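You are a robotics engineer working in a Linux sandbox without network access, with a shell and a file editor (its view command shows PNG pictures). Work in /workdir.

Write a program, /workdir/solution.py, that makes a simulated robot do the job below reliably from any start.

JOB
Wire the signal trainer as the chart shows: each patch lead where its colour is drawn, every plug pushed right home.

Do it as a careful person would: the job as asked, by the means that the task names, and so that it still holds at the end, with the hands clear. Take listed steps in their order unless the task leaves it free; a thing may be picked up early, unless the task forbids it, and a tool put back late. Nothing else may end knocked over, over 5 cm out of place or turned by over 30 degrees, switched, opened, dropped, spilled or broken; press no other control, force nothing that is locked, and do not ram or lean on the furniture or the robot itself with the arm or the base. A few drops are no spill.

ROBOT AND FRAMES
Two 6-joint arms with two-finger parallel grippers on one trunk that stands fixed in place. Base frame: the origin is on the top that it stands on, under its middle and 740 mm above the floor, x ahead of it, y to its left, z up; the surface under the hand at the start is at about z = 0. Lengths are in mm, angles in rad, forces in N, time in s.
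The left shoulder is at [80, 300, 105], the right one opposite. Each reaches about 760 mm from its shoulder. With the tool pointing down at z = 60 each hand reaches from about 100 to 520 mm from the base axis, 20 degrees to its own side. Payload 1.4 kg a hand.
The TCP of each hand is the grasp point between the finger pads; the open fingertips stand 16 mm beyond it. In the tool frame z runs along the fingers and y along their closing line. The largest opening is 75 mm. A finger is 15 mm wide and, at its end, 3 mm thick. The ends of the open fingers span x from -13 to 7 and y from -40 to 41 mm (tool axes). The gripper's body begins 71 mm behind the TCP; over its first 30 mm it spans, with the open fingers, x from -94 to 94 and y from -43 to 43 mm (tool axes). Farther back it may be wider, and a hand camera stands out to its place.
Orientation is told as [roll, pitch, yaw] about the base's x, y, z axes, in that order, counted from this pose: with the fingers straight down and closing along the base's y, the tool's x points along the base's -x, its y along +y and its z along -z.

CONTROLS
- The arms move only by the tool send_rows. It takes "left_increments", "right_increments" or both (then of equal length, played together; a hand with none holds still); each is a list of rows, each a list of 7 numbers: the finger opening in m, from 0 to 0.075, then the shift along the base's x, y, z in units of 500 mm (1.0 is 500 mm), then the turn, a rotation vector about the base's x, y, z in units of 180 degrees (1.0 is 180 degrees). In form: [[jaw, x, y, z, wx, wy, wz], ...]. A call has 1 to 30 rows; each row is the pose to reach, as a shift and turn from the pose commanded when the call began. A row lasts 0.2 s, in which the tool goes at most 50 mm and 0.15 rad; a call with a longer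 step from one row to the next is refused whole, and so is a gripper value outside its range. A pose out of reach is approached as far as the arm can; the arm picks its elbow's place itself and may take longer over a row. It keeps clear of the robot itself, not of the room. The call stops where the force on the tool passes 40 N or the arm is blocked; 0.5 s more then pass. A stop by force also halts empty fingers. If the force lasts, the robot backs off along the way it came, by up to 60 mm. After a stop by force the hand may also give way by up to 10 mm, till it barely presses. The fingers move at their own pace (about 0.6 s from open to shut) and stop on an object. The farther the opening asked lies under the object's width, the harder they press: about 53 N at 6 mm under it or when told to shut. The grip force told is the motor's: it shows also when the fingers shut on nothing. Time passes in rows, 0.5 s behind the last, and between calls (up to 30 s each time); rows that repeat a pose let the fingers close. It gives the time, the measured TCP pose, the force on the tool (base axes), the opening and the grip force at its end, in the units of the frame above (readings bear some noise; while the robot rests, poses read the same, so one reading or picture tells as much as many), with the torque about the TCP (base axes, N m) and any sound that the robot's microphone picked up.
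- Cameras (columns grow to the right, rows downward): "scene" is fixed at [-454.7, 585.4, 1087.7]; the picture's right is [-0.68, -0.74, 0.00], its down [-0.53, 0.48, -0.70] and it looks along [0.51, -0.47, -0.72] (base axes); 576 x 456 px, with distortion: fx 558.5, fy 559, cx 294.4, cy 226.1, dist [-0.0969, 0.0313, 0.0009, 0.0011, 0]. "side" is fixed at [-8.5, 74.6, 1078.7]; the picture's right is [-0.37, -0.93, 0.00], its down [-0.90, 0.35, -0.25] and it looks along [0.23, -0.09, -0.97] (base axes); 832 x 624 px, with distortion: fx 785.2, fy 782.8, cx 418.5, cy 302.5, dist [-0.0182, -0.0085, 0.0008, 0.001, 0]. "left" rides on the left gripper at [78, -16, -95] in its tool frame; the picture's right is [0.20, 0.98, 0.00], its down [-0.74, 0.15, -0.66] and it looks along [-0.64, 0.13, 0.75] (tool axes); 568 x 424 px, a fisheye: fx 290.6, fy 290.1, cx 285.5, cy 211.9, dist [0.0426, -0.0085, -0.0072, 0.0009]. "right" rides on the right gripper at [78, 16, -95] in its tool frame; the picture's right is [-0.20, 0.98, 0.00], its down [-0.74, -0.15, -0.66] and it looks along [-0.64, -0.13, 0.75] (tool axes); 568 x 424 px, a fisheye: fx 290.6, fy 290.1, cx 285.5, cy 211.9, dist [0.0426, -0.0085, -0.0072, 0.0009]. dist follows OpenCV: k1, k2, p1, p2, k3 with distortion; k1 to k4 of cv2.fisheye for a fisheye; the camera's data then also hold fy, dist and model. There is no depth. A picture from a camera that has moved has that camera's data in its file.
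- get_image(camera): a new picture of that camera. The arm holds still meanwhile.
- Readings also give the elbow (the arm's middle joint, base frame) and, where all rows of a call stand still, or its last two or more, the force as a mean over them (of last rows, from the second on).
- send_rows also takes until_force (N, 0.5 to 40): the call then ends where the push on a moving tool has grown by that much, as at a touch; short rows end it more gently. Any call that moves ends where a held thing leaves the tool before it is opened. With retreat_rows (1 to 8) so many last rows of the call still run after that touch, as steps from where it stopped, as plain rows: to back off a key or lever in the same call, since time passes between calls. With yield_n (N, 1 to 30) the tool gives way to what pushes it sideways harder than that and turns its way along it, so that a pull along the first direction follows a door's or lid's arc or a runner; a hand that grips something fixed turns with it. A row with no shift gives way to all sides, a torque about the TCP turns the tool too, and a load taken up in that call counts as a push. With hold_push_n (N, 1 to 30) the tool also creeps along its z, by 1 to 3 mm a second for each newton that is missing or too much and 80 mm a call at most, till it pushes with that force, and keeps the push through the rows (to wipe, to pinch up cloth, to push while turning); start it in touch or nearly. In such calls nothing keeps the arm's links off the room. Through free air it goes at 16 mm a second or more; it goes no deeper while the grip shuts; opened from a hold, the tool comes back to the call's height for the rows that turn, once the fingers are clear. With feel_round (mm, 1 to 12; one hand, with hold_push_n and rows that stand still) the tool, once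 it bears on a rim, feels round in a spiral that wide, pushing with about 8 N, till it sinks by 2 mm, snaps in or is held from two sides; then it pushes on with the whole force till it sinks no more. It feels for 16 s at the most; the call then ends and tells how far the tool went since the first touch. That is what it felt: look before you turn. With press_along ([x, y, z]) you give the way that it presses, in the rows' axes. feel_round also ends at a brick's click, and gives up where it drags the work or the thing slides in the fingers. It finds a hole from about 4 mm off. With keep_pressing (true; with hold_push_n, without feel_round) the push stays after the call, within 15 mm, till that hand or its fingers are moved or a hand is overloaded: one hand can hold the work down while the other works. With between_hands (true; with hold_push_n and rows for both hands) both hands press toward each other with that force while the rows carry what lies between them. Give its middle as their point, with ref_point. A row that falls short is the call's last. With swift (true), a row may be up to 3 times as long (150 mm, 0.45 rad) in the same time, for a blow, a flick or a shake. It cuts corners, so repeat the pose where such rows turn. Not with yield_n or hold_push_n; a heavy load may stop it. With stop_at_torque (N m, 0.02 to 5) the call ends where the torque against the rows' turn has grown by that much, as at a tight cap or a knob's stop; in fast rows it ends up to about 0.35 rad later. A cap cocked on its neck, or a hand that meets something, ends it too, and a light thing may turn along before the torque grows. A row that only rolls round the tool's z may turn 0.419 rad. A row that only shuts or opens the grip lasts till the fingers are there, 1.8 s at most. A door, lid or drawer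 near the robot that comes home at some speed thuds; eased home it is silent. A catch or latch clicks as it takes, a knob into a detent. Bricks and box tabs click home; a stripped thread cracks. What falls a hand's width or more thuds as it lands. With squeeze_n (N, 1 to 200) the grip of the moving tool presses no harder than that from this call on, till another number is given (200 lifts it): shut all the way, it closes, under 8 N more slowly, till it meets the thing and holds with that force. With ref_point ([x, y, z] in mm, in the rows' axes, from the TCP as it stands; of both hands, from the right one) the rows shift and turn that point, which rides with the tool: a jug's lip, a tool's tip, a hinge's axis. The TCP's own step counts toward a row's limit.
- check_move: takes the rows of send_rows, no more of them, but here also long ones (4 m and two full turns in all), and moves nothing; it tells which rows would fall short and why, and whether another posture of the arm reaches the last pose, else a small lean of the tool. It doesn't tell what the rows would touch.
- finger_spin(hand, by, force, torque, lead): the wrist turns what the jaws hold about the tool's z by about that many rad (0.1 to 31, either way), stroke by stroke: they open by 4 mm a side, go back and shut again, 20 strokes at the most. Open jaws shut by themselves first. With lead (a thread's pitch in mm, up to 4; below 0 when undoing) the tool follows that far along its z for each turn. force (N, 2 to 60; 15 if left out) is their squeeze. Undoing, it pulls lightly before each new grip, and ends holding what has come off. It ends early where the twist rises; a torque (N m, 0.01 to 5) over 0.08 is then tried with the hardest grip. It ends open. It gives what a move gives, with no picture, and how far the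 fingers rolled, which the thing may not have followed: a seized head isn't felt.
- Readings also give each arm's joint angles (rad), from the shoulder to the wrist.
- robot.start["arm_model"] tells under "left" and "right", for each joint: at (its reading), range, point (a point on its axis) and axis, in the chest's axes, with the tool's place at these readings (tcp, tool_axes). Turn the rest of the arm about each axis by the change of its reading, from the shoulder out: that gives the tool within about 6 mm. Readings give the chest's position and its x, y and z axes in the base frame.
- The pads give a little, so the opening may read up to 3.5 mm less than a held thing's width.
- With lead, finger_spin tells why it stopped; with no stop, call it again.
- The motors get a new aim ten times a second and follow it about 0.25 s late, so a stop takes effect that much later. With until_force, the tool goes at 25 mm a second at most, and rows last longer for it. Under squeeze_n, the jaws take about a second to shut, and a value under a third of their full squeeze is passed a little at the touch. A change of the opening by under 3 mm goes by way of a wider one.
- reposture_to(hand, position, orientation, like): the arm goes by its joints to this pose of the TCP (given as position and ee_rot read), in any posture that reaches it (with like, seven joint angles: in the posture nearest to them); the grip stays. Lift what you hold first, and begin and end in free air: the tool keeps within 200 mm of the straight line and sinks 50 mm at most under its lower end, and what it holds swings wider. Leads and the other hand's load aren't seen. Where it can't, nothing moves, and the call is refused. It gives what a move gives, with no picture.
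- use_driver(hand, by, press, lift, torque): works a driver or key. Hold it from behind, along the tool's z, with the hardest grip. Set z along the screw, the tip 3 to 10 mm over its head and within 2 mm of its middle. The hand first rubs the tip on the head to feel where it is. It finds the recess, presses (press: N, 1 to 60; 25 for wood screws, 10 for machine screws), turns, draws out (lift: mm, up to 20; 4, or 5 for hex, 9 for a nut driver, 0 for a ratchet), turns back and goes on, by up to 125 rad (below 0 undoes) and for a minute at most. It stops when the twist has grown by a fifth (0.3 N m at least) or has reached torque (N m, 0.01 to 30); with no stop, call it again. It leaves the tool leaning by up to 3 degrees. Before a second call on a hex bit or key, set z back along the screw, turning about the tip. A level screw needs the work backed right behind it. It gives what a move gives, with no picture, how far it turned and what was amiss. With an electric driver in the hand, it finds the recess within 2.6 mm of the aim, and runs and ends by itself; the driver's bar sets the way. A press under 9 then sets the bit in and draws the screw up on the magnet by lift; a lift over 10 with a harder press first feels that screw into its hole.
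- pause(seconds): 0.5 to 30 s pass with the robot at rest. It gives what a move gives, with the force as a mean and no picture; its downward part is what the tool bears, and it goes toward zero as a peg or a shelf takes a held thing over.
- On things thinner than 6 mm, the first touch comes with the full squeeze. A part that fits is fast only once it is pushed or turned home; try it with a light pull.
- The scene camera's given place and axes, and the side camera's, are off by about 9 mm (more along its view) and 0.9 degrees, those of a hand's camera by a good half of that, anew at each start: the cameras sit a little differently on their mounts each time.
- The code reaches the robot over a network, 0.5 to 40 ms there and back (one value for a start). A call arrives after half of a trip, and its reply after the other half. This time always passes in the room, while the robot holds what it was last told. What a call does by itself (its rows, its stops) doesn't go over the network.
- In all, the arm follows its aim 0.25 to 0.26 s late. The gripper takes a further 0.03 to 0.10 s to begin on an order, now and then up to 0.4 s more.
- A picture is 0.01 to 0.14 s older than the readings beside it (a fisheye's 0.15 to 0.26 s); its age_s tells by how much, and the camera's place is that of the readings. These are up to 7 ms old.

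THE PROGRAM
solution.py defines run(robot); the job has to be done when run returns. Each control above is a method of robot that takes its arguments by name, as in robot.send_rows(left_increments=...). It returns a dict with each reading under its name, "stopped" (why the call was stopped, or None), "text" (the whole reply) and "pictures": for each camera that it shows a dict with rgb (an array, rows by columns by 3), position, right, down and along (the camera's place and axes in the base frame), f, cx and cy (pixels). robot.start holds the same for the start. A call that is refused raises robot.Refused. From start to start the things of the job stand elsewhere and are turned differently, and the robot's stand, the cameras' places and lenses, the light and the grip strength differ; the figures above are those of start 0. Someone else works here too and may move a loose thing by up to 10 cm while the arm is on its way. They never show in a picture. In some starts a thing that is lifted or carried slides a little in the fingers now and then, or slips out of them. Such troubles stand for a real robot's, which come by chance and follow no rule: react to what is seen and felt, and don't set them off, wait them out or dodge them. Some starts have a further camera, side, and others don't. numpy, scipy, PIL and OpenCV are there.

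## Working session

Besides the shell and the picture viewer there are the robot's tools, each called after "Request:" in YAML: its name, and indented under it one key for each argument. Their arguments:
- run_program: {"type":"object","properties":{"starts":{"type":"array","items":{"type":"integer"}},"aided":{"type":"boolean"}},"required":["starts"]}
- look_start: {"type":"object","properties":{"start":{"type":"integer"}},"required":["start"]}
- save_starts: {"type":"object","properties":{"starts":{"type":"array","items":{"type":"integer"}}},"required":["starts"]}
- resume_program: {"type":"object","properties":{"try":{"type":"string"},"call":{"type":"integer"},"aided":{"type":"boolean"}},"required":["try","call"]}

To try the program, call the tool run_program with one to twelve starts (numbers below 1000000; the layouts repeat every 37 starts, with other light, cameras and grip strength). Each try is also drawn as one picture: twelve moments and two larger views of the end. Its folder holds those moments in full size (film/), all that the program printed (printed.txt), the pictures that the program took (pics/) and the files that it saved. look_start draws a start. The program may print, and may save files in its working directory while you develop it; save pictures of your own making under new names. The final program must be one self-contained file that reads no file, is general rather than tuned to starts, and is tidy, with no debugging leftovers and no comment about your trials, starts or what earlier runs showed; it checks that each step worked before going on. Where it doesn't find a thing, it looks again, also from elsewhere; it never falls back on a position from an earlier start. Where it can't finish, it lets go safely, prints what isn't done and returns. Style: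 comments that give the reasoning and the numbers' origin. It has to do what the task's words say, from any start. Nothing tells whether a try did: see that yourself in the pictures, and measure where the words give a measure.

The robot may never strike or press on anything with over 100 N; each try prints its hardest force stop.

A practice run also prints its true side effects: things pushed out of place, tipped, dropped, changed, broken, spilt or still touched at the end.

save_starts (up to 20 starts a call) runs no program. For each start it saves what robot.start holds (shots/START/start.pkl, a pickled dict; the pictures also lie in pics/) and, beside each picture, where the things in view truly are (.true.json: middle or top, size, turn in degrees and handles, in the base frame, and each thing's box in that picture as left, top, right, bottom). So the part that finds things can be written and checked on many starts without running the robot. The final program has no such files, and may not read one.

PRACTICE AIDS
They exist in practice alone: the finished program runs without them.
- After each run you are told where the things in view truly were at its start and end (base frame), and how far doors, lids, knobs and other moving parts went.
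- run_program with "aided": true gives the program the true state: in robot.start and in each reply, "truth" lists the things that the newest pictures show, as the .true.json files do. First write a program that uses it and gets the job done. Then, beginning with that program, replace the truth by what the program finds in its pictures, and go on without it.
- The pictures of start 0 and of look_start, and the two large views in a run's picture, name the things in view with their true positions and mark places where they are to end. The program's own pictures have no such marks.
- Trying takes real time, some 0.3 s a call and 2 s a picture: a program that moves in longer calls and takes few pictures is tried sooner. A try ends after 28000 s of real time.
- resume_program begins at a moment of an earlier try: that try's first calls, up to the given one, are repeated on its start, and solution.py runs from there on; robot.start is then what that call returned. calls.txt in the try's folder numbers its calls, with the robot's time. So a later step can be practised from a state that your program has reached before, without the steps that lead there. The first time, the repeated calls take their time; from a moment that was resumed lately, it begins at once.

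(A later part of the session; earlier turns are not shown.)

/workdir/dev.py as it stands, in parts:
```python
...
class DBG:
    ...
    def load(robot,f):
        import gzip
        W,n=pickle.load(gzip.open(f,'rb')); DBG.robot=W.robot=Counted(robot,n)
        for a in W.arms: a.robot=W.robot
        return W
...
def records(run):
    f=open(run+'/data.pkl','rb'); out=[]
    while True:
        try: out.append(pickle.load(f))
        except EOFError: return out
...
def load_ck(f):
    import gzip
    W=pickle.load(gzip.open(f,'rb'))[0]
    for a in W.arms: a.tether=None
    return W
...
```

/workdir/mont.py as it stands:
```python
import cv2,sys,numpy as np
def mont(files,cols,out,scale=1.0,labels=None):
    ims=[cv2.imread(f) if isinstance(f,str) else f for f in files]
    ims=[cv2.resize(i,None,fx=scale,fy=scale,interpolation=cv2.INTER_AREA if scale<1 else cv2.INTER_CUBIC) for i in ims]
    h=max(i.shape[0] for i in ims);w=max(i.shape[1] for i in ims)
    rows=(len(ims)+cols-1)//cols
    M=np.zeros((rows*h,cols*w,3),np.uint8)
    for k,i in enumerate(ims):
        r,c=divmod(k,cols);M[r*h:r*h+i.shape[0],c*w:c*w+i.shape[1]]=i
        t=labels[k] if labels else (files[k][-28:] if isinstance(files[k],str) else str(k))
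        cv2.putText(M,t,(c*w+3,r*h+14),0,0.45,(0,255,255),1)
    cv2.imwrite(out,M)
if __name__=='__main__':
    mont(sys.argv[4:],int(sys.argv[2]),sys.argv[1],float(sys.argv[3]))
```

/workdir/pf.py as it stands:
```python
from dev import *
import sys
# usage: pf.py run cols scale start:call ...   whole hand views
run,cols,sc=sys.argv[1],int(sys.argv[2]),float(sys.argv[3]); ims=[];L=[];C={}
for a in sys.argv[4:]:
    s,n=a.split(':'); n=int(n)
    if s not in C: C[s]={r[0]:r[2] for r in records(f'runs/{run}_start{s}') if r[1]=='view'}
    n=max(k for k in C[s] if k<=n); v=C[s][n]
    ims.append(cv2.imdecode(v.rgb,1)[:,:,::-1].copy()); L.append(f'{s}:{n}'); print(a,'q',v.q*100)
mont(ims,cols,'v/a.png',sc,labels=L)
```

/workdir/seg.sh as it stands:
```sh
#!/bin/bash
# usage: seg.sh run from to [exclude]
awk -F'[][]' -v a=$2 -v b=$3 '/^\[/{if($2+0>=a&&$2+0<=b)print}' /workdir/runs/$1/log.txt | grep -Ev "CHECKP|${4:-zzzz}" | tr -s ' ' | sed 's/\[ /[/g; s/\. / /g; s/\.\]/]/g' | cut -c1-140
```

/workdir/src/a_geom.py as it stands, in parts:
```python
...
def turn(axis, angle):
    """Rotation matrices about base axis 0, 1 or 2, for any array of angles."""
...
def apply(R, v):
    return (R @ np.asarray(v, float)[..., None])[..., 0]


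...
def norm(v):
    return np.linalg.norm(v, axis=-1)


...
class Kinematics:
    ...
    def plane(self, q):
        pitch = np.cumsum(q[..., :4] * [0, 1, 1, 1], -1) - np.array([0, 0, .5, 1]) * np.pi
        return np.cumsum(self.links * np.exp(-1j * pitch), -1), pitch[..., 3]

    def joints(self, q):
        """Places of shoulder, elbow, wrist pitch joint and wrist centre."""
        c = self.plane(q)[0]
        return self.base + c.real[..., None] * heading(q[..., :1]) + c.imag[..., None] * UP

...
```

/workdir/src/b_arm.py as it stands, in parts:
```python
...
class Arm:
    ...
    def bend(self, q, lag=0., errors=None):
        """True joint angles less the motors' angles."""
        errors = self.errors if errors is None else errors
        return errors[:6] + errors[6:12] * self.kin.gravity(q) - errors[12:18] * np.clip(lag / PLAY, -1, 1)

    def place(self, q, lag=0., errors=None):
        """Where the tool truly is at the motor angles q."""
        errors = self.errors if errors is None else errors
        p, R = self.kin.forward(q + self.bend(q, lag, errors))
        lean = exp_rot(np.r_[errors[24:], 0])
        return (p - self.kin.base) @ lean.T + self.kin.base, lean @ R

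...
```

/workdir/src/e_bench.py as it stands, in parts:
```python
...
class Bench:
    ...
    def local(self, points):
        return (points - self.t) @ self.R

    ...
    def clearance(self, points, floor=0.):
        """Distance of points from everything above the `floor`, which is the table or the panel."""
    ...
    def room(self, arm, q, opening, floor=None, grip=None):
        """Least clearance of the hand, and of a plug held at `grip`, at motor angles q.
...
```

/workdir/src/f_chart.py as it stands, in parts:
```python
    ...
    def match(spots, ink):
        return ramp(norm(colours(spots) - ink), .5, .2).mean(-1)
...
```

View /workdir/v/a.png

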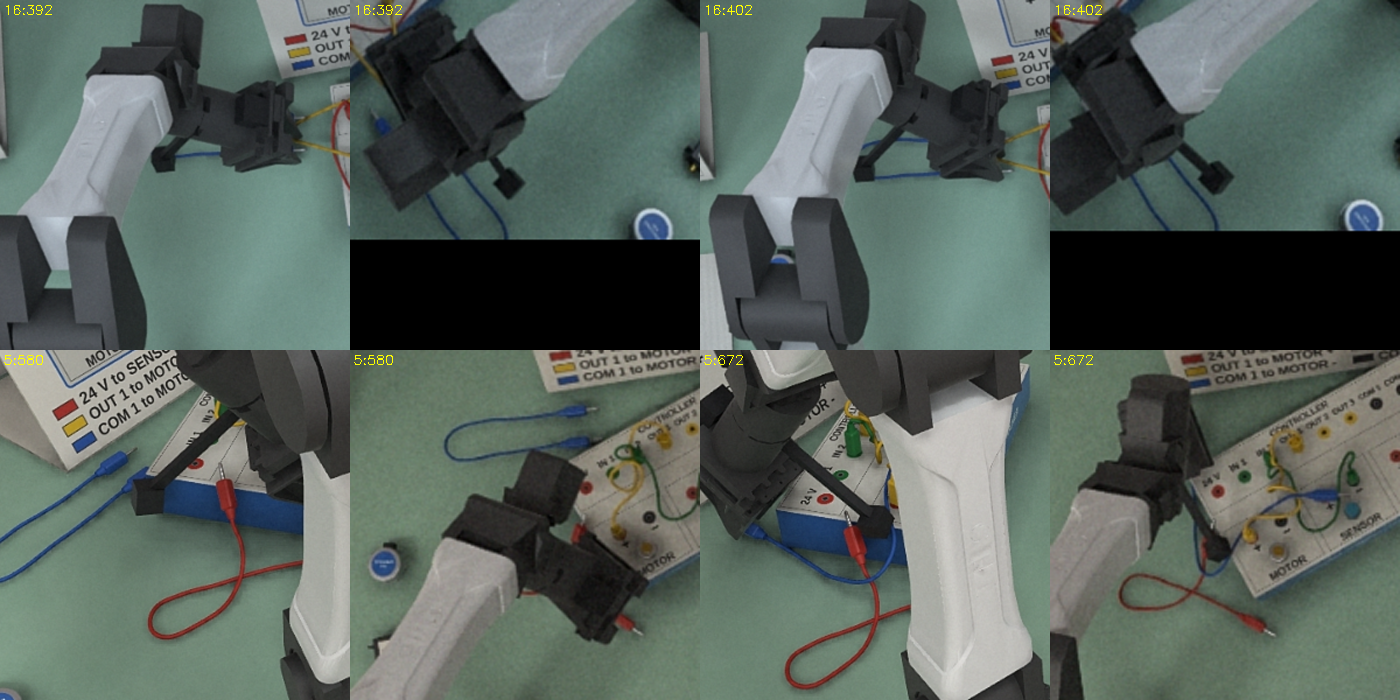

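```bash
cd /workdir && cat > t36.py <<'E'
from dev import *
import sys,re
# large strains: where is the hand against the model?
for d in sorted(glob.glob(f'runs/{sys.argv[1]}_start*'),key=lambda d:int(d.split('start')[1])):
    cks=sorted(glob.glob(d+'/ck_*.pkl'),key=lambda f:int(f.split('ck_')[1][:-4])); W=load_ck(cks[0]); b=W.bench; b.seated={}
    hand=None
    for l in open(d+'/log.txt'):
        m=re.match(r'\[(\d+)\] travel (\w+)',l)
        if m: hand=m.group(2)
        m=re.match(r'\[(\d+)\] strain \[(.*?)\] q \[(.*?)\] F \[(.*?)\]',l)
        if not m: continue
        s,q,F=[np.array(x.split(),float) for x in m.groups()[1:]]; q/=100
        if max(s[:3].max()/35,s[3:].max()/55)<1: continue
        arm=W.arms[hand=='right']; p,R=arm.place(q); J=arm.kin.joints(q+arm.bend(q))
        cam=p+R@arm.mount.t; mot=J[3]+apply(turn(2,q[0])@turn(1,arm.kin.plane(q)[1]),[70,0,0])
        fore=np.linspace(J[1],J[2],30); up=np.linspace(J[0],J[1],30)
        print(d.split('start')[1]+':'+m.group(1),hand[0],s.astype(int),q.round(2)*100,F,'room %.0f'%b.room(arm,q,28,0.),'tcp',b.local(p).round(),'cam-fore %.0f'%norm(fore-cam).min(),'wrist-up %.0f'%norm(up-J[3]).min(),'clr w %.0f m %.0f'%(b.clearance(J[3]),b.clearance(mot)))
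E
python3 t36.py 036 | tr -s ' ' | sed 's/\[ /[/g; s/\. / /g; s/\.\]/]/g'; python3 -c "
import json,glob
for t in json.load(open(glob.glob('/workdir/shots/16/pics/*scene.true.json')[0])):
    print({k:v for k,v in t.items() if k in('name','centre','middle','top','size','yaw')}) if 'banana' not in t['name'] else 0
" 2>&1 | cut -c1-170; grep "chart \[" runs/036_start16/log.txt | cut -c1-60; grep calibrated -A2 runs/036_start16/log.txt | cut -c1-200
```

```text
0:5 r [0 14 43 34 4 2] [116 29 129 143 194 125] [-0.8 -6.7 -3.9] room 53 tcp [-136 68 173] cam-fore 204 wrist-up 257 clr w 150 m 192
0:258 l [0 41 26 77 0 12] [-82 -28 244 67 208 78] [1.2 7.9 21 ] room 25 tcp [-187 131 46] cam-fore 200 wrist-up 213 clr w 131 m 153
0:426 r [0 37 27 24 0 4] [104 94 71 103 204 70] [6.5 13.8 1.8] room 43 tcp [22 202 76] cam-fore 203 wrist-up 284 clr w 158 m 189
0:430 r [0 0 41 31 0 1] [-16 -46 181 118 155 0] [1.4 2.2 2.8] room 85 tcp [-77 -292 234] cam-fore 164 wrist-up 264 clr w 152 m 144
0:468 r [0 27 49 30 0 8] [70 88 78 100 100 -74] [8.8 6.7 3.6] room 34 tcp [79 148 90] cam-fore 197 wrist-up 286 clr w 156 m 132
1:13 r [0 24 44 10 0 21] [80 59 92 148 164 61] [-7.7 -7.5 -5.5] room 59 tcp [-83 54 152] cam-fore 161 wrist-up 251 clr w 248 m 240
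1:390 l [13 0 36 17 0 9] [-54 7 206 100 160 -189] [1.2 -0.2 1.9] room 9 tcp [-125 166 47] cam-fore 191 wrist-up 249 clr w 138 m 139
1:426 l [21 154 503 227 11 171] [-68 88 33 149 186 55] [-3.1 3.5 -0.1] room 90 tcp [17 21 173] cam-fore 133 wrist-up 250 clr w 223 m 194
1:511 r [273 322 342 77 730 1063] [114 26 174 119 215 190] [1.9 2.2 2.2] room 20 tcp [-159 34 78] cam-fore 210 wrist-up 267 clr w 141 m 161
5:37 l [0 9 44 40 0 0] [-69 75 78 142 225 123] [3.2 -2.9 3.2] room 50 tcp [-34 -10 144] cam-fore 197 wrist-up 257 clr w 219 m 181
5:43 l [0 31 55 27 0 0] [-101 60 96 118 139 -36] [-5.8 10.2 -5 ] room 53 tcp [-97 -31 148] cam-fore 175 wrist-up 274 clr w 239 m 266
5:120 r [0 37 32 12 0 0] [66 70 92 138 121 -111] [8.1 6 3.8] room 43 tcp [4 44 112] cam-fore 188 wrist-up 262 clr w 205 m 166
5:154 r [28 0 43 29 1 0] [-12 -45 181 118 160 1] [2.3 0.9 5.4] room 83 tcp [-173 -260 238] cam-fore 164 wrist-up 266 clr w 146 m 139
5:283 l [23 0 9 151 29 0] [-59 6 196 88 177 97] [4.5 -7.7 2.9] room 27 tcp [-49 181 75] cam-fore 197 wrist-up 272 clr w 169 m 185
5:284 l [3 16 1 152 97 8] [-52 6 196 86 177 65] [7.6 -14.4 -0.2] room 38 tcp [-46 194 74] cam-fore 193 wrist-up 273 clr w 169 m 186
5:285 l [50 0 50 268 0 75] [-59 -2 197 90 171 93] [16.4 -22 -5.2] room 49 tcp [-49 191 98] cam-fore 195 wrist-up 270 clr w 190 m 211
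5:286 l [222 581 835 252 233 1230] [-59 0 182 110 170 85] [1.5 -2.3 -0.9] room 67 tcp [-58 199 125] cam-fore 187 wrist-up 270 clr w 219 m 235
5:325 l [0 11 7 107 32 0] [-62 -20 223 81 188 69] [-0.3 0.4 12.3] room 46 tcp [-122 202 69] cam-fore 197 wrist-up 238 clr w 161 m 181
5:334 l [0 20 33 62 0 0] [-62 -20 222 75 192 68] [-0.8 2.3 13.3] room 32 tcp [-115 184 79] cam-fore 197 wrist-up 245 clr w 168 m 193
5:375 l [0 0 3 62 19 0] [-64 -18 222 78 189 68] [3.6 -3.4 1.5] room 35 tcp [-119 190 71] cam-fore 197 wrist-up 243 clr w 163 m 185
5:537 l [8 7 0 0 78 0] [-94 -12 217 96 156 63] [-0.6 6.2 3.8] room 43 tcp [-155 204 67] cam-fore 185 wrist-up 238 clr w 160 m 169
5:539 l [48 64 31 36 235 0] [-51 -4 208 95 188 31] [-13.6 -7.9 8.9] room 50 tcp [-112 211 71] cam-fore 184 wrist-up 252 clr w 161 m 171
5:540 l [63 9 35 113 298 15] [-48 7 199 102 187 -2] [-21.4 -17.7 19.1] room 41 tcp [-109 204 73] cam-fore 173 wrist-up 259 clr w 158 m 163
5:541 l [36 0 24 37 307 218] [-49 -4 209 92 193 10] [-7.8 -0.8 1.9] room 40 tcp [-116 200 76] cam-fore 180 wrist-up 254 clr w 161 m 173
5:557 l [0 13 18 57 1 0] [-67 45 150 132 146 71] [0.1 1.5 6 ] room 29 tcp [-34 189 77] cam-fore 158 wrist-up 264 clr w 157 m 147
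5:567 l [2 18 0 109 11 0] [-58 32 152 110 169 33] [2.5 -1.8 4.3] room 34 tcp [-23 144 104] cam-fore 173 wrist-up 279 clr w 198 m 202
5:571 l [84 10 3 201 49 39] [-45 -48 258 27 161 10] [0.9 -0.8 4.9] room 57 tcp [-58 235 68] cam-fore 190 wrist-up 204 clr w 142 m 188
5:574 l [19 19 0 27 82 0] [-91 -14 218 91 159 62] [0.6 5.1 3.7] room 37 tcp [-148 197 67] cam-fore 188 wrist-up 240 clr w 161 m 174
5:576 l [27 24 55 32 27 9] [-52 -12 221 113 213 186] [4.2 4.1 22.2] room 51 tcp [-142 215 62] cam-fore 210 wrist-up 219 clr w 150 m 143
5:595 l [0 20 45 50 10 10] [-62 51 138 134 145 77] [2 1.7 8.6] room 35 tcp [-1 184 85] cam-fore 158 wrist-up 263 clr w 166 m 159
5:748 l [3 17 43 0 32 0] [-69 56 138 128 127 104] [7.2 -4.5 13.1] room 20 tcp [25 170 79] cam-fore 164 wrist-up 267 clr w 148 m 143
5:758 l [0 55 2 0 0 23] [-83 54 143 131 187 -104] [-0.6 0.7 2.5] room 8 tcp [-169 57 74] cam-fore 170 wrist-up 265 clr w 140 m 130
7:482 r [3 0 41 25 9 0] [-34 47 152 110 184 -161] [5.4 -2.3 2 ] room 17 tcp [15 -177 70] cam-fore 173 wrist-up 276 clr w 142 m 106
9:814 r [2 57 64 25 5 5] [-70 73 99 142 134 144] [-8.2 8.5 -3.6] room 40 tcp [-16 -176 103] cam-fore 175 wrist-up 256 clr w 176 m 144
9:828 r [0 13 77 29 23 0] [-70 81 85 150 136 145] [-5.2 2.4 -1 ] room 43 tcp [-10 -184 102] cam-fore 176 wrist-up 250 clr w 177 m 138
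10:791 r [8 26 52 109 0 0] [45 -7 220 83 188 94] [-3.4 1.8 18.6] room 13 tcp [-48 -206 45] cam-fore 201 wrist-up 241 clr w 139 m 152
13:464 r [2 12 43 66 7 4] [-172 -29 234 138 150 29] [0 -0.2 3.7] room 10 tcp [-318 -1 79] cam-fore 150 wrist-up 179 clr w 120 m 187
13:489 r [5 2 37 25 45 0] [-85 103 68 120 113 128] [-7.9 11.5 -1.7] room 45 tcp [112 -234 63] cam-fore 163 wrist-up 274 clr w 153 m 101
13:512 r [0 50 83 10 9 0] [-62 80 83 110 159 -6] [-8.1 6.1 -3.2] room 70 tcp [96 -202 98] cam-fore 171 wrist-up 281 clr w 191 m 169
13:516 r [0 44 32 0 0 12] [-48 76 111 78 209 62] [12.1 -5 1.4] room 26 tcp [123 -198 60] cam-fore 201 wrist-up 299 clr w 143 m 112
13:533 r [0 39 22 12 0 13] [-82 86 98 112 145 104] [9.1 -10.7 1.7] room 35 tcp [56 -226 35] cam-fore 182 wrist-up 279 clr w 183 m 134
13:726 r [0 11 43 8 29 4] [-86 53 104 142 137 -81] [5 -3.6 1.1] room 86 tcp [-56 -212 149] cam-fore 162 wrist-up 259 clr w 230 m 178
13:728 r [0 38 20 0 13 16] [-96 62 131 132 152 47] [-0.6 1.9 2.1] room 33 tcp [-92 -187 55] cam-fore 164 wrist-up 266 clr w 140 m 143
13:730 r [0 24 63 26 0 17] [-60 73 93 135 159 -5] [-5.8 3.7 -0.9] room 26 tcp [35 -150 95] cam-fore 147 wrist-up 264 clr w 189 m 172
13:742 r [0 30 40 0 0 7] [-94 66 124 133 153 48] [-3.3 6.1 -0.8] room 39 tcp [-77 -193 54] cam-fore 164 wrist-up 265 clr w 145 m 140
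13:763 r [0 0 55 16 0 0] [-78 69 122 138 146 -83] [2.5 -2.3 3 ] room 15 tcp [-66 -178 48] cam-fore 164 wrist-up 262 clr w 136 m 187
16:310 l [0 46 44 89 0 12] [-52 16 204 115 168 -33] [4.9 -1.1 17.2] room 35 tcp [-182 226 47] cam-fore 166 wrist-up 240 clr w 121 m 107
16:386 l [19 10 15 18 72 0] [-42 30 155 123 185 132] [5.4 -8.8 3.2] room 61 tcp [-23 203 102] cam-fore 198 wrist-up 267 clr w 198 m 166
16:388 l [16 0 26 72 69 9] [-14 30 180 104 240 150] [0 -8.5 5.7] room 50 tcp [-25 210 61] cam-fore 214 wrist-up 271 clr w 170 m 111
16:396 l [11 9 80 0 68 22] [-40 44 142 129 184 134] [-17 -5.5 -1.3] room 50 tcp [-1 203 84] cam-fore 197 wrist-up 263 clr w 180 m 127
16:398 l [46 0 96 89 1 76] [-20 46 150 130 222 140] [-9.1 -15.9 7.7] room 43 tcp [-11 215 72] cam-fore 209 wrist-up 263 clr w 152 m 90
16:406 l [0 26 188 78 111 106] [-36 44 151 120 189 142] [-13.6 -14.3 5.3] room 44 tcp [0 208 63] cam-fore 201 wrist-up 269 clr w 159 m 114
16:407 l [0 86 196 114 136 47] [-37 38 152 123 191 174] [-2.1 -4.9 1.6] room 41 tcp [5 198 82] cam-fore 203 wrist-up 267 clr w 178 m 134
16:408 l [23 10 20 92 131 6] [-38 50 128 131 189 94] [-16.2 -1.3 -4.4] room 53 tcp [6 192 99] cam-fore 181 wrist-up 262 clr w 173 m 120
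16:409 l [125 261 244 56 183 45] [-33 28 147 118 189 37] [-7.8 -1.7 -5.9] room 80 tcp [-21 204 130] cam-fore 166 wrist-up 271 clr w 213 m 166
16:410 l [106 2 32 53 247 27] [-23 41 131 133 204 67] [-17.3 -21.2 -11 ] room 82 tcp [-4 219 130] cam-fore 167 wrist-up 260 clr w 184 m 129
16:411 l [193 339 519 526 112 304] [-59 -1 192 88 146 170] [2.7 -9.8 1.3] room 68 tcp [-14 207 124] cam-fore 182 wrist-up 273 clr w 197 m 221
16:412 l [6 36 18 69 122 14] [-69 4 166 131 148 159] [-4.5 -0.7 -9.3] room 81 tcp [-65 198 163] cam-fore 184 wrist-up 259 clr w 237 m 256
16:413 l [62 47 58 80 37 149] [-84 -2 173 130 157 101] [12.8 -11.7 -1.3] room 64 tcp [-129 176 154] cam-fore 174 wrist-up 257 clr w 209 m 240
16:414 l [132 174 199 37 206 83] [-53 13 158 121 171 -36] [-5.7 2.3 -1.9] room 58 tcp [-91 160 150] cam-fore 161 wrist-up 269 clr w 243 m 240
16:415 l [11 9 0 104 54 9] [-20 13 167 126 194 -143] [3.2 -7.7 0.3] room 80 tcp [-59 189 151] cam-fore 175 wrist-up 262 clr w 217 m 183
16:419 l [0 0 43 0 6 35] [-30 29 171 110 140 -141] [-0.3 1 -3.8] room 51 tcp [-23 234 66] cam-fore 201 wrist-up 273 clr w 162 m 137
16:505 r [0 38 18 4 18 13] [103 80 89 108 171 40] [7.6 12.5 2.4] room 32 tcp [-84 186 81] cam-fore 183 wrist-up 281 clr w 177 m 203
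16:507 r [0 38 0 0 0 8] [112 81 98 93 208 63] [1.4 1.4 2.3] room 34 tcp [-70 198 63] cam-fore 202 wrist-up 290 clr w 147 m 176
19:844 r [9 21 76 48 16 10] [-97 61 121 130 154 95] [-4.9 8.8 -1.8] room 29 tcp [26 -228 75] cam-fore 174 wrist-up 262 clr w 133 m 74
19:848 r [0 35 5 0 0 6] [-82 40 154 97 161 11] [4.7 -6.5 0.7] room 42 tcp [26 -204 64] cam-fore 176 wrist-up 284 clr w 173 m 149
24:238 r [0 0 45 37 0 0] [32 37 170 110 129 152] [0 0.9 2.6] room 11 tcp [14 180 62] cam-fore 176 wrist-up 276 clr w 135 m 97
Traceback (most recent call last):
  File "<string>", line 4, in <module>
    print({k:v for k,v in t.items() if k in('name','centre','middle','top','size','yaw')}) if 'banana' not in t['name'] else 0
                                                                                                              ~^^^^^^^^
TypeError: string indices must be integers, not 'str'
[52] chart [79.4 -2.6  0. ] 1.91 {'red': (0, 10), 'yellow': 
[48] calibrated [1.2 0.9 0.7 2.1 1.  0.6 1.2 0.8 0.9 1.2 0.5 1.5 0.7 0.5 0.5 1.1 0.5 0.8 0.9 0.6] [403.5 -42.6   0. ] 0.74 [array([  7.1,   0.6,  -2.1,  37.1, -25.9,  58.5,   0. ,   0.2,   0.4,   8.3,
         3.2,   8.8,  -2.2]), array([ 27.8,  -3.7,  -1.6,  -8.9,   0. , -59.5,  -0. ,   0.1,   0.3,   2.5,   0.1,   0. ,   0.9,   0.8,   0.9,  -0.2,   1. ,   1.8,  -4. ,   0.5,   5. ,  -0.1,  -0.2,
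        -2.6,  -7. ,  -3.3])]
```

```bash
cd /workdir && ./seg.sh 036_start1 695 737 "travel|outside|strain" | cut -c1-150 | head -24; ./seg.sh 036_start21 578 600 "travel|outside|strain|plans" | cut -c1-150; python3 pf.py 036 4 .62 1:705 1:707 21:590 21:594 5:301 5:322 5:332 5:343
```

```text
[695] plans
[697] plugs blue
[699] plugs blue q0.37 [-100 152 7] 96 d-1 r-16
[701] plugs blue q0.59 [-111 154 8] 25 d8 r3 q0.40 [-157 -17 8] -70 d-8 r-2 q0.37 [-154 4 9] 57 d-8 r15 q0.37 [-121 146 7] -132 d0 r9 q0.37 
[701] plans
[703] plugs blue q0.79 [-111 155 8] 19 d13 r1
[703] plans
[705] plugs blue q0.65! [-111 155 11] 19 d17 r2 q0.38 [-135 -4 9] 120 d-7 r17
[705] plans
[705] == MOVE blue left cost 2.56 6.99 at [-110.6 155.2 10.7] to [-71.3 235.5 6 ] open 20 along 21.84
[707] over it [-0.4 -0.4 1.2] q 0.63 of 0.65
[708] down [-0 0.1 6.8] [1.5 1.4 3 ]
[709] down [-0.5 -1.1 -0.4] [3.8 2.9 8.8]
[712] got 0.0 17.2
[712] SETBACK the fingers missed the plug
[717] plans
[719] plugs blue q0.75 [-111 155 8] 16 d11 r0
[719] plans
[721] plugs blue q0.67! [-111 155 12] 17 d18 r0 q0.37 [-133 -5 7] -50 d4 r-6
[721] plans
[721] == MOVE blue left cost 3.68 9.66 at [-110.6 155 11.6] to [-51.3 235.5 6 ] open 20 along 21.55
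[723] over it [-0.4 -0.5 2 ] q 0.63 of 0.67
[724] down [-0.4 -2.7 7.6] [0.6 1.7 3 ]
[725] down [-0.8 -1.8 -0.2] [0.1 1.1 7.8]
[581] plugs white q0.56 [-171 -169 7] 158 d2 r12 q0.55 [-101 -151 9] 42 d11 r-13
[583] plugs white q0.83! [-171 -171 6] 159 q0.79! [-95 -163 7] 43
[585] plugs white q0.76 [-96 -160 11] -142 d-18 r-27 q0.48 [-29 -184 8] -163 d-10 r5 q0.40 [-148 -175 8] 160 d-11 r0 q0.38 [-62 -185 7] -18 
[587] plugs white q0.86! [-172 -172 6] 159 q0.77 [-97 -165 9] 47 d-6 r28 q0.47 [-10 -211 7] -165 d5 r2
[590] plugs white q0.70! [-170 -171 9] 159 q0.63! [-96 -164 17] 44 d30 r24 q0.35 [-55 -168 7] -178 d-0 r-22
[592] plugs white q0.82! [-171 -171 6] 159 q0.77! [-94 -163 8] 47
[594] plugs white q0.74 [-170 -170 8] 158 d3 r-13 q0.56 [-94 -159 8] 38 d11 r-10 q0.41 [-57 -168 8] -4 d1 r23 q0.41 [-8 -169 8] -172 d9 r3
[596] plugs white q0.85! [-93 -163 7] 49 q0.82! [-171 -171 7] 159
[598] plugs white q0.77 [-170 -170 7] 158 d2 r-10 q0.55 [-93 -157 6] 29 q0.43 [-13 -171 8] -175 d5 r7 q0.43 [-155 -171 5] -175 q0.40 [-57 -1
[600] plugs white q0.84! [-171 -171 6] 159 q0.81! [-93 -163 8] 49
1:705 q [-64.3  14.5 174.6 107.3 158.1 -30.6]
1:707 q [-30.5  38.5 172.3 104.9 197.6 -59.4]
21:590 q [  55.6   -3.7  193.7  125.   139.5 -141.9]
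21:594 q [ 36.4 -27.2 217.9  97.5 124.7 -84.8]
5:301 q [-53.2  -8.3 215.5  92.2 157.8   1.9]
5:322 q [-10.3 -33.  252.4  61.3 218.   99.5]
5:332 q [-66.1  -6.1 210.2  88.4 173.5  61.5]
5:343 q [-76.2  11.4 193.5 114.6 155.6  58.1]
```

View /workdir/v/a.png

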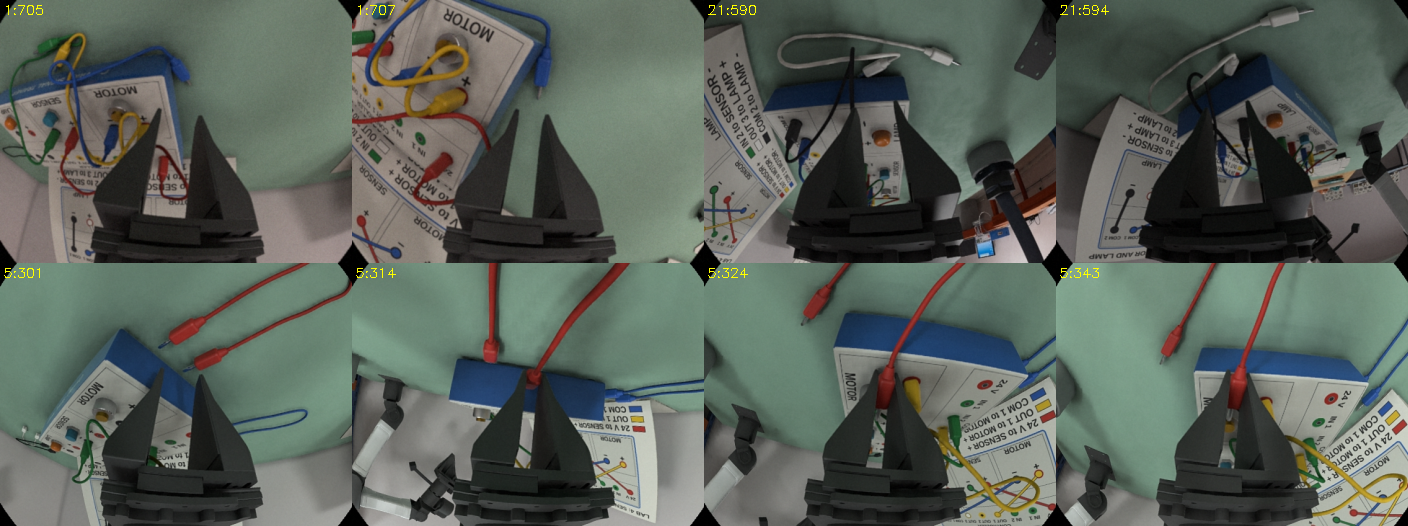

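```bash
cd /workdir && ./seg.sh 036_start5 301 392 "travel|outside|plans|plugs|down|pivot [0-6]" | cut -c1-125 | head -48
```

```text
[301] == PLAN red 0 left cost 0.0 6.67 slant -53.95 at [-76.2 261 6.6] open 28.0 roll 0.0
[303] over it [-0.3 3.1 5.2] q 0.43 of 0.57
[308] gripped [2.8 -1.1 1 ] 11.1 19.0
[310] gripped [3.3 -1.1 1.2] 11.0 23.1
[312] gripped [3.5 -0.5 1.2] 11.7 2.9
[314] taken [-3 0 15.8] -54 truth [-1.8 1.2 18.3] -49
[315] strain [0 13 16 53 0 8] q [-88.7 39 162.3 138.6 144 49 ] F [-0.3 0.4 7.4]
[320] pivot 7 7.0 short 31.55 14.6 11.9 4.6
[321] pivot 8 9.0 short 31.0 18.84 12.4 7.1
[322] pivot 8 11.0 short 30.41 18.8 12.5 7.3
[323] pivoted at [-112 153 88.5] wound, spare [-11.1 275 ]
[324] held [4.8 0 19.9] -1 -> [2.7 0.8 17.7] -5 sc 7 far 9@-56 w 11.9 truth [-4.1 -2 3.8] -98
[325] strain [0 11 7 107 32 0] q [-62 -19.6 223.4 81.2 188.3 69 ] F [-0.3 0.4 12.3]
[329] pivot 7 7.0 short 31.08 13.82 11.9 4.6
[330] pivot 8 9.0 short 32.81 15.0 11.9 4.8
[331] pivot 8 11.0 short 32.28 14.91 11.9 4.9
[332] pivoted at [-112.8 153.2 85.8] wound, spare [-12.6 275 ]
[333] held [3.3 0.8 17.7] -1 -> [-0.7 1.7 14.3] 1 sc 12 far 13@1 w 11.9 truth [-2.6 -0.4 4.1] -97
[334] strain [0 20 33 62 0 0] q [-62.5 -20 221.8 75.2 192 67.6] F [-0.8 2.3 13.3]
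[339] pivot 7 7.0 short 23.07 1.84 11.8 4.2
[340] pivot 8 9.0 short 24.04 3.07 11.8 4.3
[341] pivot 8 11.0 short 23.38 2.95 11.8 4.2
[342] pivoted at [-113.7 155.3 80.7] wound, spare [-10.5 275 ]
[343] held [-1.1 1.7 14.3] -1 -> [-5 2 13.1] -19 sc 25 far 26@-19 w 11.9 truth [-3.8 -0.1 4 ] -97
[343] SETBACK the plug did not turn upright
[351] == PLAN red 0 left cost 0.67 2.78 slant -55.15 at [-62.1 259.6 6.2] open 28.0 roll 9.95
[353] over it [-0.9 4.4 6.1] q 0.34 of 0.78
[355] == PLAN red 0 left cost 0.17 1.96 slant -55.04 at [-61.4 261.7 6.2] open 28.0 roll 0.0
[357] over it [-1.7 1.4 2.5] q 0.37 of 0.78
[362] gripped [2.8 -1.5 1.3] 11.9 3.8
[364] taken [-3.1 0 15.5] -55 truth [-1 2.2 12.3] -68
[365] strain [0 8 21 46 0 0] q [-89.3 41.2 160.3 139.5 142.4 48.1] F [0.4 -0.3 6.9]
[370] pivot 7 7.0 short 31.04 14.42 12.0 5.2
[371] pivot 8 9.0 short 31.0 18.78 12.2 5.4
[372] pivot 8 11.0 short 30.4 18.73 12.3 5.5
[373] pivoted at [-112 152.9 88.4] wound, spare [7.9 275 ]
[374] held [4.8 0 19.8] -1 -> [4.4 1.2 18.8] 1 sc 7 far 10@4 w 11.9 truth [1.4 0.1 4.4] -100
[375] strain [0 0 3 62 19 0] q [-63.6 -18.2 222.1 77.6 189.2 67.5] F [3.6 -3.4 1.5]
[380] pivot 7 7.0 short 30.65 14.9 11.9 3.8
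[381] pivot 8 9.0 short 31.64 15.83 11.9 3.7
[382] pivot 8 11.0 short 31.18 16.15 11.9 3.7
[383] pivoted at [-113.2 153.2 87.1] wound, spare [7.9 275 ]
[384] held [3.9 1.2 18.8] -1 -> [2.6 1.6 14.9] 20 sc 18 far 22@20 w 11.9 truth [2.2 0.6 4.8] -98
[386] hover [-0.4 2.2 2.2] side 104.73 wound, spare [15 275]
[387] held [2.6 1.6 14.9] 20 -> [0.5 1.9 13.5] 17 sc 23 far 25@16 w 11.1 truth [0.8 -0.2 4.2] -98
[387] no print
[391] peck 0.49 [2 -4.2 0.4] [-8.1 3.5 6.9]
[392] pull 0 -2.54 [-2.8 3.6 -1.3]
```

```bash
cd /workdir && cat > t37.py <<'E'
import sys,glob,re
import numpy as np
# first pivot of each take: what vision said and what was true
for run in sys.argv[1:]:
  E=[]
  for d in sorted(glob.glob(f'runs/{run}_start*'),key=lambda d:int(d.split('start')[1])):
    k=0;lastp=''
    for l in open(d+'/log.txt'):
        m=re.match(r'\[(\d+)\] *(.*)',l)
        if not m: continue
        n,t=m.groups(); w=t.split()
        if w[0]=='taken': k=0; tk=re.sub(r'\s+',' ',t[6:])
        if w[0]=='pivot': lastp=' '.join(w[2:6])
        if w[0]=='pivoted': k+=1; after=True
        if w[0]=='held' and after:
            after=False
            a=[float(x) for x in re.findall(r'\] (-?\d+)',t)]
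            if len(a)>2 and k==1: E.append(a[2]-a[0])
            if k==1 and (len(a)>2 and abs(a[2]-a[0])>12 or abs(a[1]-a[0])>12): print(d.split('start')[1]+':'+n,'taken',tk,'| piv',lastp,'|',a,t[t.index('sc'):t.index(' w ')])
  print(np.percentile(E,[5,25,50,75,95]),len(E))
E
python3 t37.py 036
```

```text
1:134 taken [5.9 0. 9. ] 100 truth [5.3 0.1 9.4] 94 | piv 1.24 short -0.29 -1.44 | [20.0, 25.0, 36.0] sc 29 far 33@46
1:324 taken [-3.1 0. 17.2] -55 truth [24.3 -1.4 -1.2] -55 | piv 0.83 short 0.29 4.9 | [20.0, 20.0, 120.0] sc -4 far 6@-29
1:354 taken [-3.1 0. 14.9] -55 truth [-1.9 -0.9 15. ] -55 | piv 2.38 short 1.67 5.28 | [18.0, 37.0, 10.0] sc 16 far 27@37
1:423 taken [ 6. -0. 9.1] 90 truth [ 4. -0.5 10.5] 90 | piv 4.19 short -1.55 9.23 | [18.0, 21.0, 35.0] sc 19 far 23@42
5:324 taken [-3. 0. 15.8] -54 truth [-1.8 1.2 18.3] -49 | piv 11.0 short 30.41 18.8 | [-1.0, -5.0, -98.0] sc 7 far 9@-56
5:374 taken [-3.1 0. 15.5] -55 truth [-1. 2.2 12.3] -68 | piv 11.0 short 30.4 18.73 | [-1.0, 1.0, -100.0] sc 7 far 10@4
5:565 taken [-3.1 -0. 15.7] -55 truth [ 0.4 0.3 14.2] -57 | piv 5.9 short -2.76 18.28 | [24.0, 22.0, 80.0] sc 22 far 22@77
5:604 taken [-3.1 0. 15.2] -55 truth [ 1. 0.9 14. ] -54 | piv 9.97 short 3.99 18.47 | [14.0, 95.0, 68.0] sc 8 far 44@95
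5:747 taken [-3.5 0. 13.9] -65 truth [ 1.7 -1.8 10.3] -63 | piv 0.14 short 0.61 17.05 | [19.0, -71.0, -72.0] sc 15 far 28@-71
9:91 taken [ 5.9 -0. 9.8] 100 truth [8.5 0.2 8.6] 92 | piv 1.41 short -0.5 -0.7 | [19.0, 30.0, 35.0] sc 33 far 43@36
10:115 taken [ 5.8 -0. 9.6] 90 truth [ 5.1 -0.5 9.9] 90 | piv 2.08 short -0.05 3.63 | [20.0, 11.0, 36.0] sc 19 far 22@37
10:353 taken [-2.8 0. 15.6] -50 truth [-12.5 -0.2 22.8] -49 | piv 1.83 short -2.44 0.86 | [18.0, 40.0, 42.0] sc 58 far 72@40
10:527 taken [-2.8 -0. 15.9] -50 truth [-3.9 -0.8 15.3] -50 | piv 8.79 short -24.6 -8.4 | [29.0, 76.0, 60.0] sc 66 far 82@76
13:85 taken [-3.7 0. 13.4] -70 truth [-0.5 3.2 8.3] -54 | piv 0.0 short 0.96 -0.21 | [19.0, -3.0, -6.0] sc -4 far 25@-3
13:208 taken [-3.3 0. 8.8] -65 truth [-2.8 1.4 15.3] -63 | piv 4.52 short 1.35 5.15 | [18.0, 28.0, 31.0] sc 57 far 60@28
16:163 taken [-2.8 -0. 15.4] -50 truth [ 0.2 -2.1 16. ] -50 | piv 1.79 short 0.76 1.42 | [19.0, 27.0, 6.0] sc 15 far 28@27
24:574 taken [-3. -0. 12.8] -53 truth [ 5.5 -1.1 11.9] -54 | piv 0.31 short -0.16 -2.1 | [25.0, 26.0, 60.0] sc 21 far 21@-48
24:798 taken [ 5.3 0. 11.9] 60 truth [-0.3 0.4 16. ] 60 | piv 2.79 short -6.64 1.21 | [11.0, 26.0, 25.0] sc 40 far 49@26
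[-11.15  -5.     0.     4.    18.05] 118
```

```bash
cd /workdir && cat > t38.py <<'E'
from dev import *
import sys
# does anything but the leads move?
for d in sorted(glob.glob(f'runs/{sys.argv[1]}_start*'),key=lambda d:int(d.split('start')[1])):
    H={}
    for r in records(d):
        if r[1]!='view': continue
        for t in r[2].truth or []:
            if 'banana' in t['name'] or 'lead' in t['name'] or 'centre' not in t: continue
            h=H.setdefault(t['name'],[]); x=np.r_[t['centre'][:2],t.get('yaw',0)*3]
            if not h or norm(h[-1][1]-x)>3.1: h.append((r[0],x))
    print(d.split('start')[1],'; '.join(k+' '+' '.join('%d:(%.0f,%.0f,%.0f)'%(n,*((x-h[0][1])/[1,1,3])) for n,x in h[1:6]) for k,h in H.items() if len(h)>1 and 'socket' not in k)[:400])
print(list(H))
E
python3 t38.py 036
```

```text
0 
1 
3 
5 
7 
9 
10 
13 
16 
19 
21 
24 
[]
```

```bash
cd /workdir && python3 -c "
from dev import *
r=[r for r in records('runs/036_start5') if r[1]=='view']
for i in (3,-1):
  for t in r[i][2].truth:
    if 'banana' not in t['name']: print(str(t)[:230])
" | head -12; ls runs/036_start5 | grep -v -E "png|pkl"; tail -c 1500 runs/036_start5/printed.txt
```

```text
{'name': 'red patch lead', 'centre': [244.0, 260.0, 3.0], 'corners': [[212.0, 317.0, 2.0], [247.0, 180.0, 6.0], [285.0, 191.0, 6.0], [240.0, 327.0, 2.0]], 'top_z': 6.0}
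{'name': 'green patch lead', 'centre': [271.0, -393.0, 3.0], 'corners': [[237.0, -321.0, 6.0], [270.0, -458.0, 2.0], [300.0, -449.0, 2.0], [276.0, -314.0, 6.0]], 'top_z': 6.0}
{'name': 'yellow patch lead', 'centre': [378.0, 253.0, 3.0], 'corners': [[349.0, 179.0, 6.0], [388.0, 174.0, 6.0], [402.0, 314.0, 2.0], [373.0, 318.0, 2.0]], 'top_z': 6.0}
{'name': 'white patch lead', 'centre': [402.0, -358.0, 3.0], 'corners': [[352.0, -296.0, 6.0], [415.0, -422.0, 2.0], [442.0, -406.0, 2.0], [389.0, -279.0, 6.0]], 'top_z': 6.0}
{'name': 'blue patch lead', 'centre': [445.0, 270.0, 3.0], 'corners': [[430.0, 332.0, 2.0], [423.0, 194.0, 6.0], [463.0, 193.0, 6.0], [459.0, 331.0, 2.0]], 'top_z': 6.0}
{'name': 'black patch lead', 'centre': [426.0, -401.0, 4.0], 'corners': [[393.0, -458.0, 3.0], [424.0, -463.0, 2.0], [471.0, -338.0, 6.0], [427.0, -317.0, 7.0]], 'top_z': 7.0}
{'name': 'red patch lead', 'centre': [237.0, 243.0, 5.0], 'corners': [[211.0, 297.0, 8.0], [212.0, 165.0, 6.0], [289.0, 201.0, 8.0], [235.0, 307.0, 4.0]], 'top_z': 8.0}
{'name': 'green patch lead', 'centre': [338.0, 51.0, 72.0], 'corners': [[295.0, 38.0, 56.0], [362.0, 4.0, 103.0], [377.0, 98.0, 89.0], [296.0, 70.0, 52.0]], 'top_z': 108.0}
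{'name': 'yellow patch lead', 'centre': [350.0, 86.0, 73.0], 'corners': [[293.0, 131.0, 85.0], [388.0, 53.0, 86.0], [399.0, 69.0, 87.0], [293.0, 131.0, 89.0]], 'top_z': 90.0}
{'name': 'white patch lead', 'centre': [402.0, -358.0, 3.0], 'corners': [[352.0, -296.0, 6.0], [415.0, -422.0, 2.0], [442.0, -406.0, 2.0], [389.0, -279.0, 6.0]], 'top_z': 6.0}
{'name': 'blue patch lead', 'centre': [238.0, 77.0, 73.0], 'corners': [[174.0, -5.0, 83.0], [183.0, -21.0, 88.0], [312.0, 77.0, 58.0], [292.0, 141.0, 58.0]], 'top_z': 89.0}
{'name': 'black patch lead', 'centre': [426.0, -401.0, 4.0], 'corners': [[393.0, -458.0, 3.0], [424.0, -463.0, 2.0], [471.0, -338.0, 6.0], [427.0, -317.0, 7.0]], 'top_z': 7.0}
calls.txt
film
log.txt
pics
printed.txt
solution.py
```

```bash
cd /workdir && cat > t38.py <<'E'
from dev import *
import sys
# has the trainer moved? seated plugs' true places over time
for d in sorted(glob.glob(f'runs/{sys.argv[1]}_start*'),key=lambda d:int(d.split('start')[1])):
    H={};o=[]
    for r in records(d):
        if r[1]!='view': continue
        for t in r[2].truth or []:
            if t['name'] in('green banana plug','yellow banana plug') and t['centre'][2]==60 and t['tilt']<3:
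                c=np.array(t['centre'][:2]); k=(t['name'][0],int(norm(SOCKETS[:,:2]-((np.r_[c,0]-r[3])@turn(2,r[4]))[:2]).argmin()))
                k=k if k[1] in(2,11,3,8) else None
                if k in H and norm(H[k]-c)>1.5: o.append('%s%d@%d %s'%(*k,r[0],(c-H[k]).astype(int))); H[k]=c
                H.setdefault(k,c)
    print(d.split('start')[1],' '.join(o)[:300])
E
python3 t38.py 036;python3 t38.py 034 | awk 'NF>1'
```

```text
0 
1 
3 
4 g11@825 [-51  -1] y8@825 [-10  -7]
13 g2@653 [-1 -5] g11@653 [ 1 -5] y8@653 [ 0 -5] y3@653 [ 0 -5] g2@659 [ 1 -4] g11@659 [ 2 -6] y8@659 [-1 -6] y3@659 [ 2 -5]Traceback (most recent call last):
  File "/workdir/t38.py", line 12, in <module>
    if k in H and norm(H[k]-c)>1.5: o.append('%s%d@%d %s'%(*k,r[0],(c-H[k]).astype(int))); H[k]=c
                                                          ^^^^^^^^^^^^^^^^^^^^^^^^^^^^^^
TypeError: Value after * must be an iterable, not NoneType
```

```bash
cd /workdir && sed -i 's/                k=k if k\[1\] in(2,11,3,8) else None/                if k[1] not in(2,11,3,8): continue/' t38.py && python3 t38.py 036;python3 t38.py 034 | awk 'NF>1'; python3 - <<'E'
import cv2,glob,numpy as np
F=sorted(glob.glob('/workdir/runs/036_start5/pics/*_side.png'),key=lambda f:int(f.split('/')[-1].split('_')[0]))
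ims=[cv2.imread(F[i])[120:470,230:700] for i in (3,4,-1)]
cv2.imwrite('/workdir/v/a.png',np.hstack(ims))
E
```

```text
0 
1 
3 
5 y8@288 [-18  21] y8@291 [-9 54] y8@565 [2 0]
7 
9 
10 
13 
16 
19 
21 
24 g2@384 [ 1 -3] g11@384 [-1 -3] y8@384 [ 0 -2]
4 g11@825 [-51  -1] y8@825 [-10  -7]
13 g2@653 [-1 -5] g11@653 [ 1 -5] y8@653 [ 0 -5] y3@653 [ 0 -5] g2@659 [ 1 -4] g11@659 [ 2 -6] y8@659 [-1 -6] y3@659 [ 2 -5]
```

View /workdir/v/a.png

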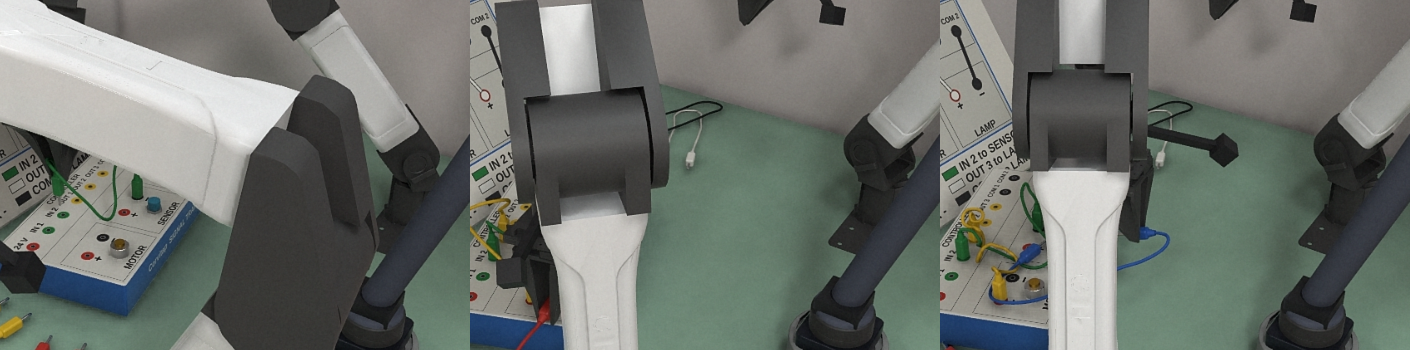

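```bash
cd /workdir && ./seg.sh 036_start5 278 291 "plans|plugs|press" | cut -c1-110; ./seg.sh 036_start16 383 388 "plans|plugs|press" | cut -c1-110; python3 pf.py 036 4 .62 5:280 5:288 5:291 5:536 16:383 16:387 16:389 16:399 >/dev/null
```

```text
[280] HOME grip [8.9 0.8 16.3] 16 side -1 tip err [0.2 0.6 -1.1]
[282] travel left way 1 spare 0 to [299.6 165.9 76.2]
[283] strain [23 0 9 151 29 0] q [-58.6 5.8 196.4 87.7 176.8 97.4] F [4.5 -7.7 2.9]
[283] travel left way 1 spare 0 to [303.1 167.7 76.2]
[284] strain [3 16 1 152 97 8] q [-51.8 6 196.3 86.1 176.8 65 ] F [7.6 -14.4 -0.2]
[284] travel left way 1 spare 0 to [296.8 180.4 102.3]
[285] strain [50 0 50 268 0 75] q [-59.1 -2.5 196.8 89.8 170.9 93.3] F [16.4 -22 -5.2]
[285] travel left way 1 spare 0 to [356.9 -7.6 143.4]
[286] STOP stopped in row 6 (left hand): the held thing left the tool; the commanded pose i
[286] left hand out of reach, approached as far as the arm can row 5 (row 5: joint 4 at its end (1 is at the s
[286] strain [222 581 835 252 233 1230] q [-59.1 0 182 109.6 170.2 84.9] F [1.5 -2.3 -0.9]
[286] travel left way 1 spare 0 to [364.6 6.3 143.4]
[288] travel left way 1 spare 0 to [292.4 337 222.7]
[289] strain [15 4 17 27 13 0] q [18.3 -44.6 183.3 117.7 158.4 -0.2] F [1.2 -1 4.1]
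[289] travel right way 1 spare 0 to [298.7 -80 141.8]
[291] travel right way 1 spare 0 to [386 -190.9 141.8]
[383] HOME grip [8.8 -0.5 8.7] 16 side 0 tip err [-0.9 0.5 0.2]
[385] travel left way 1 spare 0 to [385.6 177.7 101.8]
[386] strain [19 10 15 18 72 0] q [-41.9 29.6 154.8 123.4 184.9 131.7] F [5.4 -8.8 3.2]
[387] == PLAN blue 9 left cost 0.0 0.75 slant -49.98 at [-14.5 216.9 6.7] open 28.0 roll 0.0
[387] travel left way 1 spare 0 to [387.6 186.1 46.8]
[388] strain [16 0 26 72 69 9] q [-14 30.3 180.4 104 240.1 150.1] F [0 -8.5 5.7]
```

View /workdir/v/a.png

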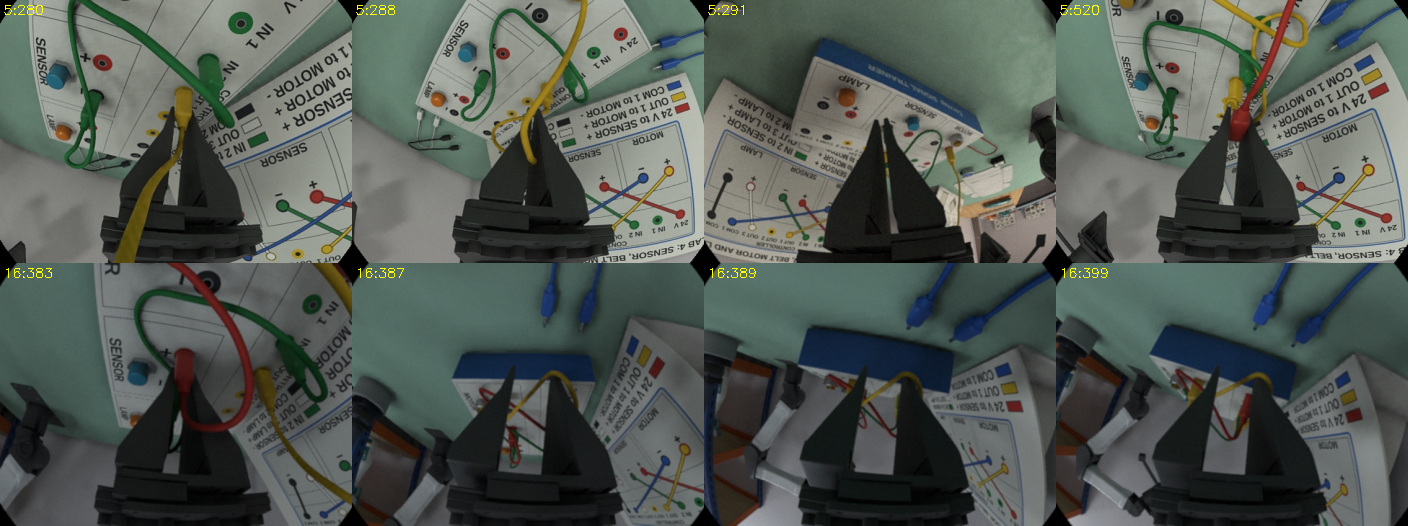

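```bash
cd /workdir && cat > t39.py <<'E'
from dev import *
import sys
tops=[];spin=[]
for d in sorted(glob.glob(f'runs/{sys.argv[1]}_start*'),key=lambda d:int(d.split('start')[1])):
    R=[r for r in records(d) if r[1]=='view']; H={}; T={}
    for r in R:
        done={c for c in r[6].values() if list(r[6].values()).count(c)==2}
        for t in r[2].truth or []:
            c=t['name'].split()[0]
            if 'lead' in t['name'] and c in done: T.setdefault(c,[]).append(t['top_z'])
            if 'banana' in t['name'] and t['centre'][2]==60 and t['tilt']<3:
                k=int(norm(SOCKETS[:,:2]-((np.array(t['centre'])-r[3])@turn(2,r[4]))[:2]).argmin())
                if k in r[6]: H.setdefault(k,[]).append(t['yaw']); ex=t
    tops+=[np.median(v) for v in T.values()]
    spin+=[np.ptp((np.array(v)-v[0]+45)%90) for v in H.values()]
print(np.sort(tops).astype(int)); print(np.sort(spin).astype(int)); print(ex)
E
python3 t39.py 036
```

```text
[ 96 100 100 103 104 104 105 105 105 106 106 106 106 106 106 106 107 107 107 107 107 107 108 108 108 108 108 109 110 110 111 111 112 112 113 113 113 113 115 115 117 120
 121 122 126 126 127 140 143]
[ 0  0  0  0  0  0  0  0  1  1  1  1  1  1  1  1  1  1  1  1  1  1  1  1  1  1  1  1  1  1  1  1  1  1  2  2  2  2  2  2  2  2  2  2  2  2  2  2  2  3  3  3  3  3  3  3
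  3  3  3  3  3  3  4  4  4  4  4  4  5  5  5  5  5  5  5  6  6  6  6  6  9 13 18 32 49]
{'name': 'yellow banana plug', 'centre': [354.0, -270.0, 60.0], 'size': [12.0, 12.0, 51.0], 'yaw': 23.0, 'tilt': 0, 'foot_top_z': [34.0, 85.0]}
```

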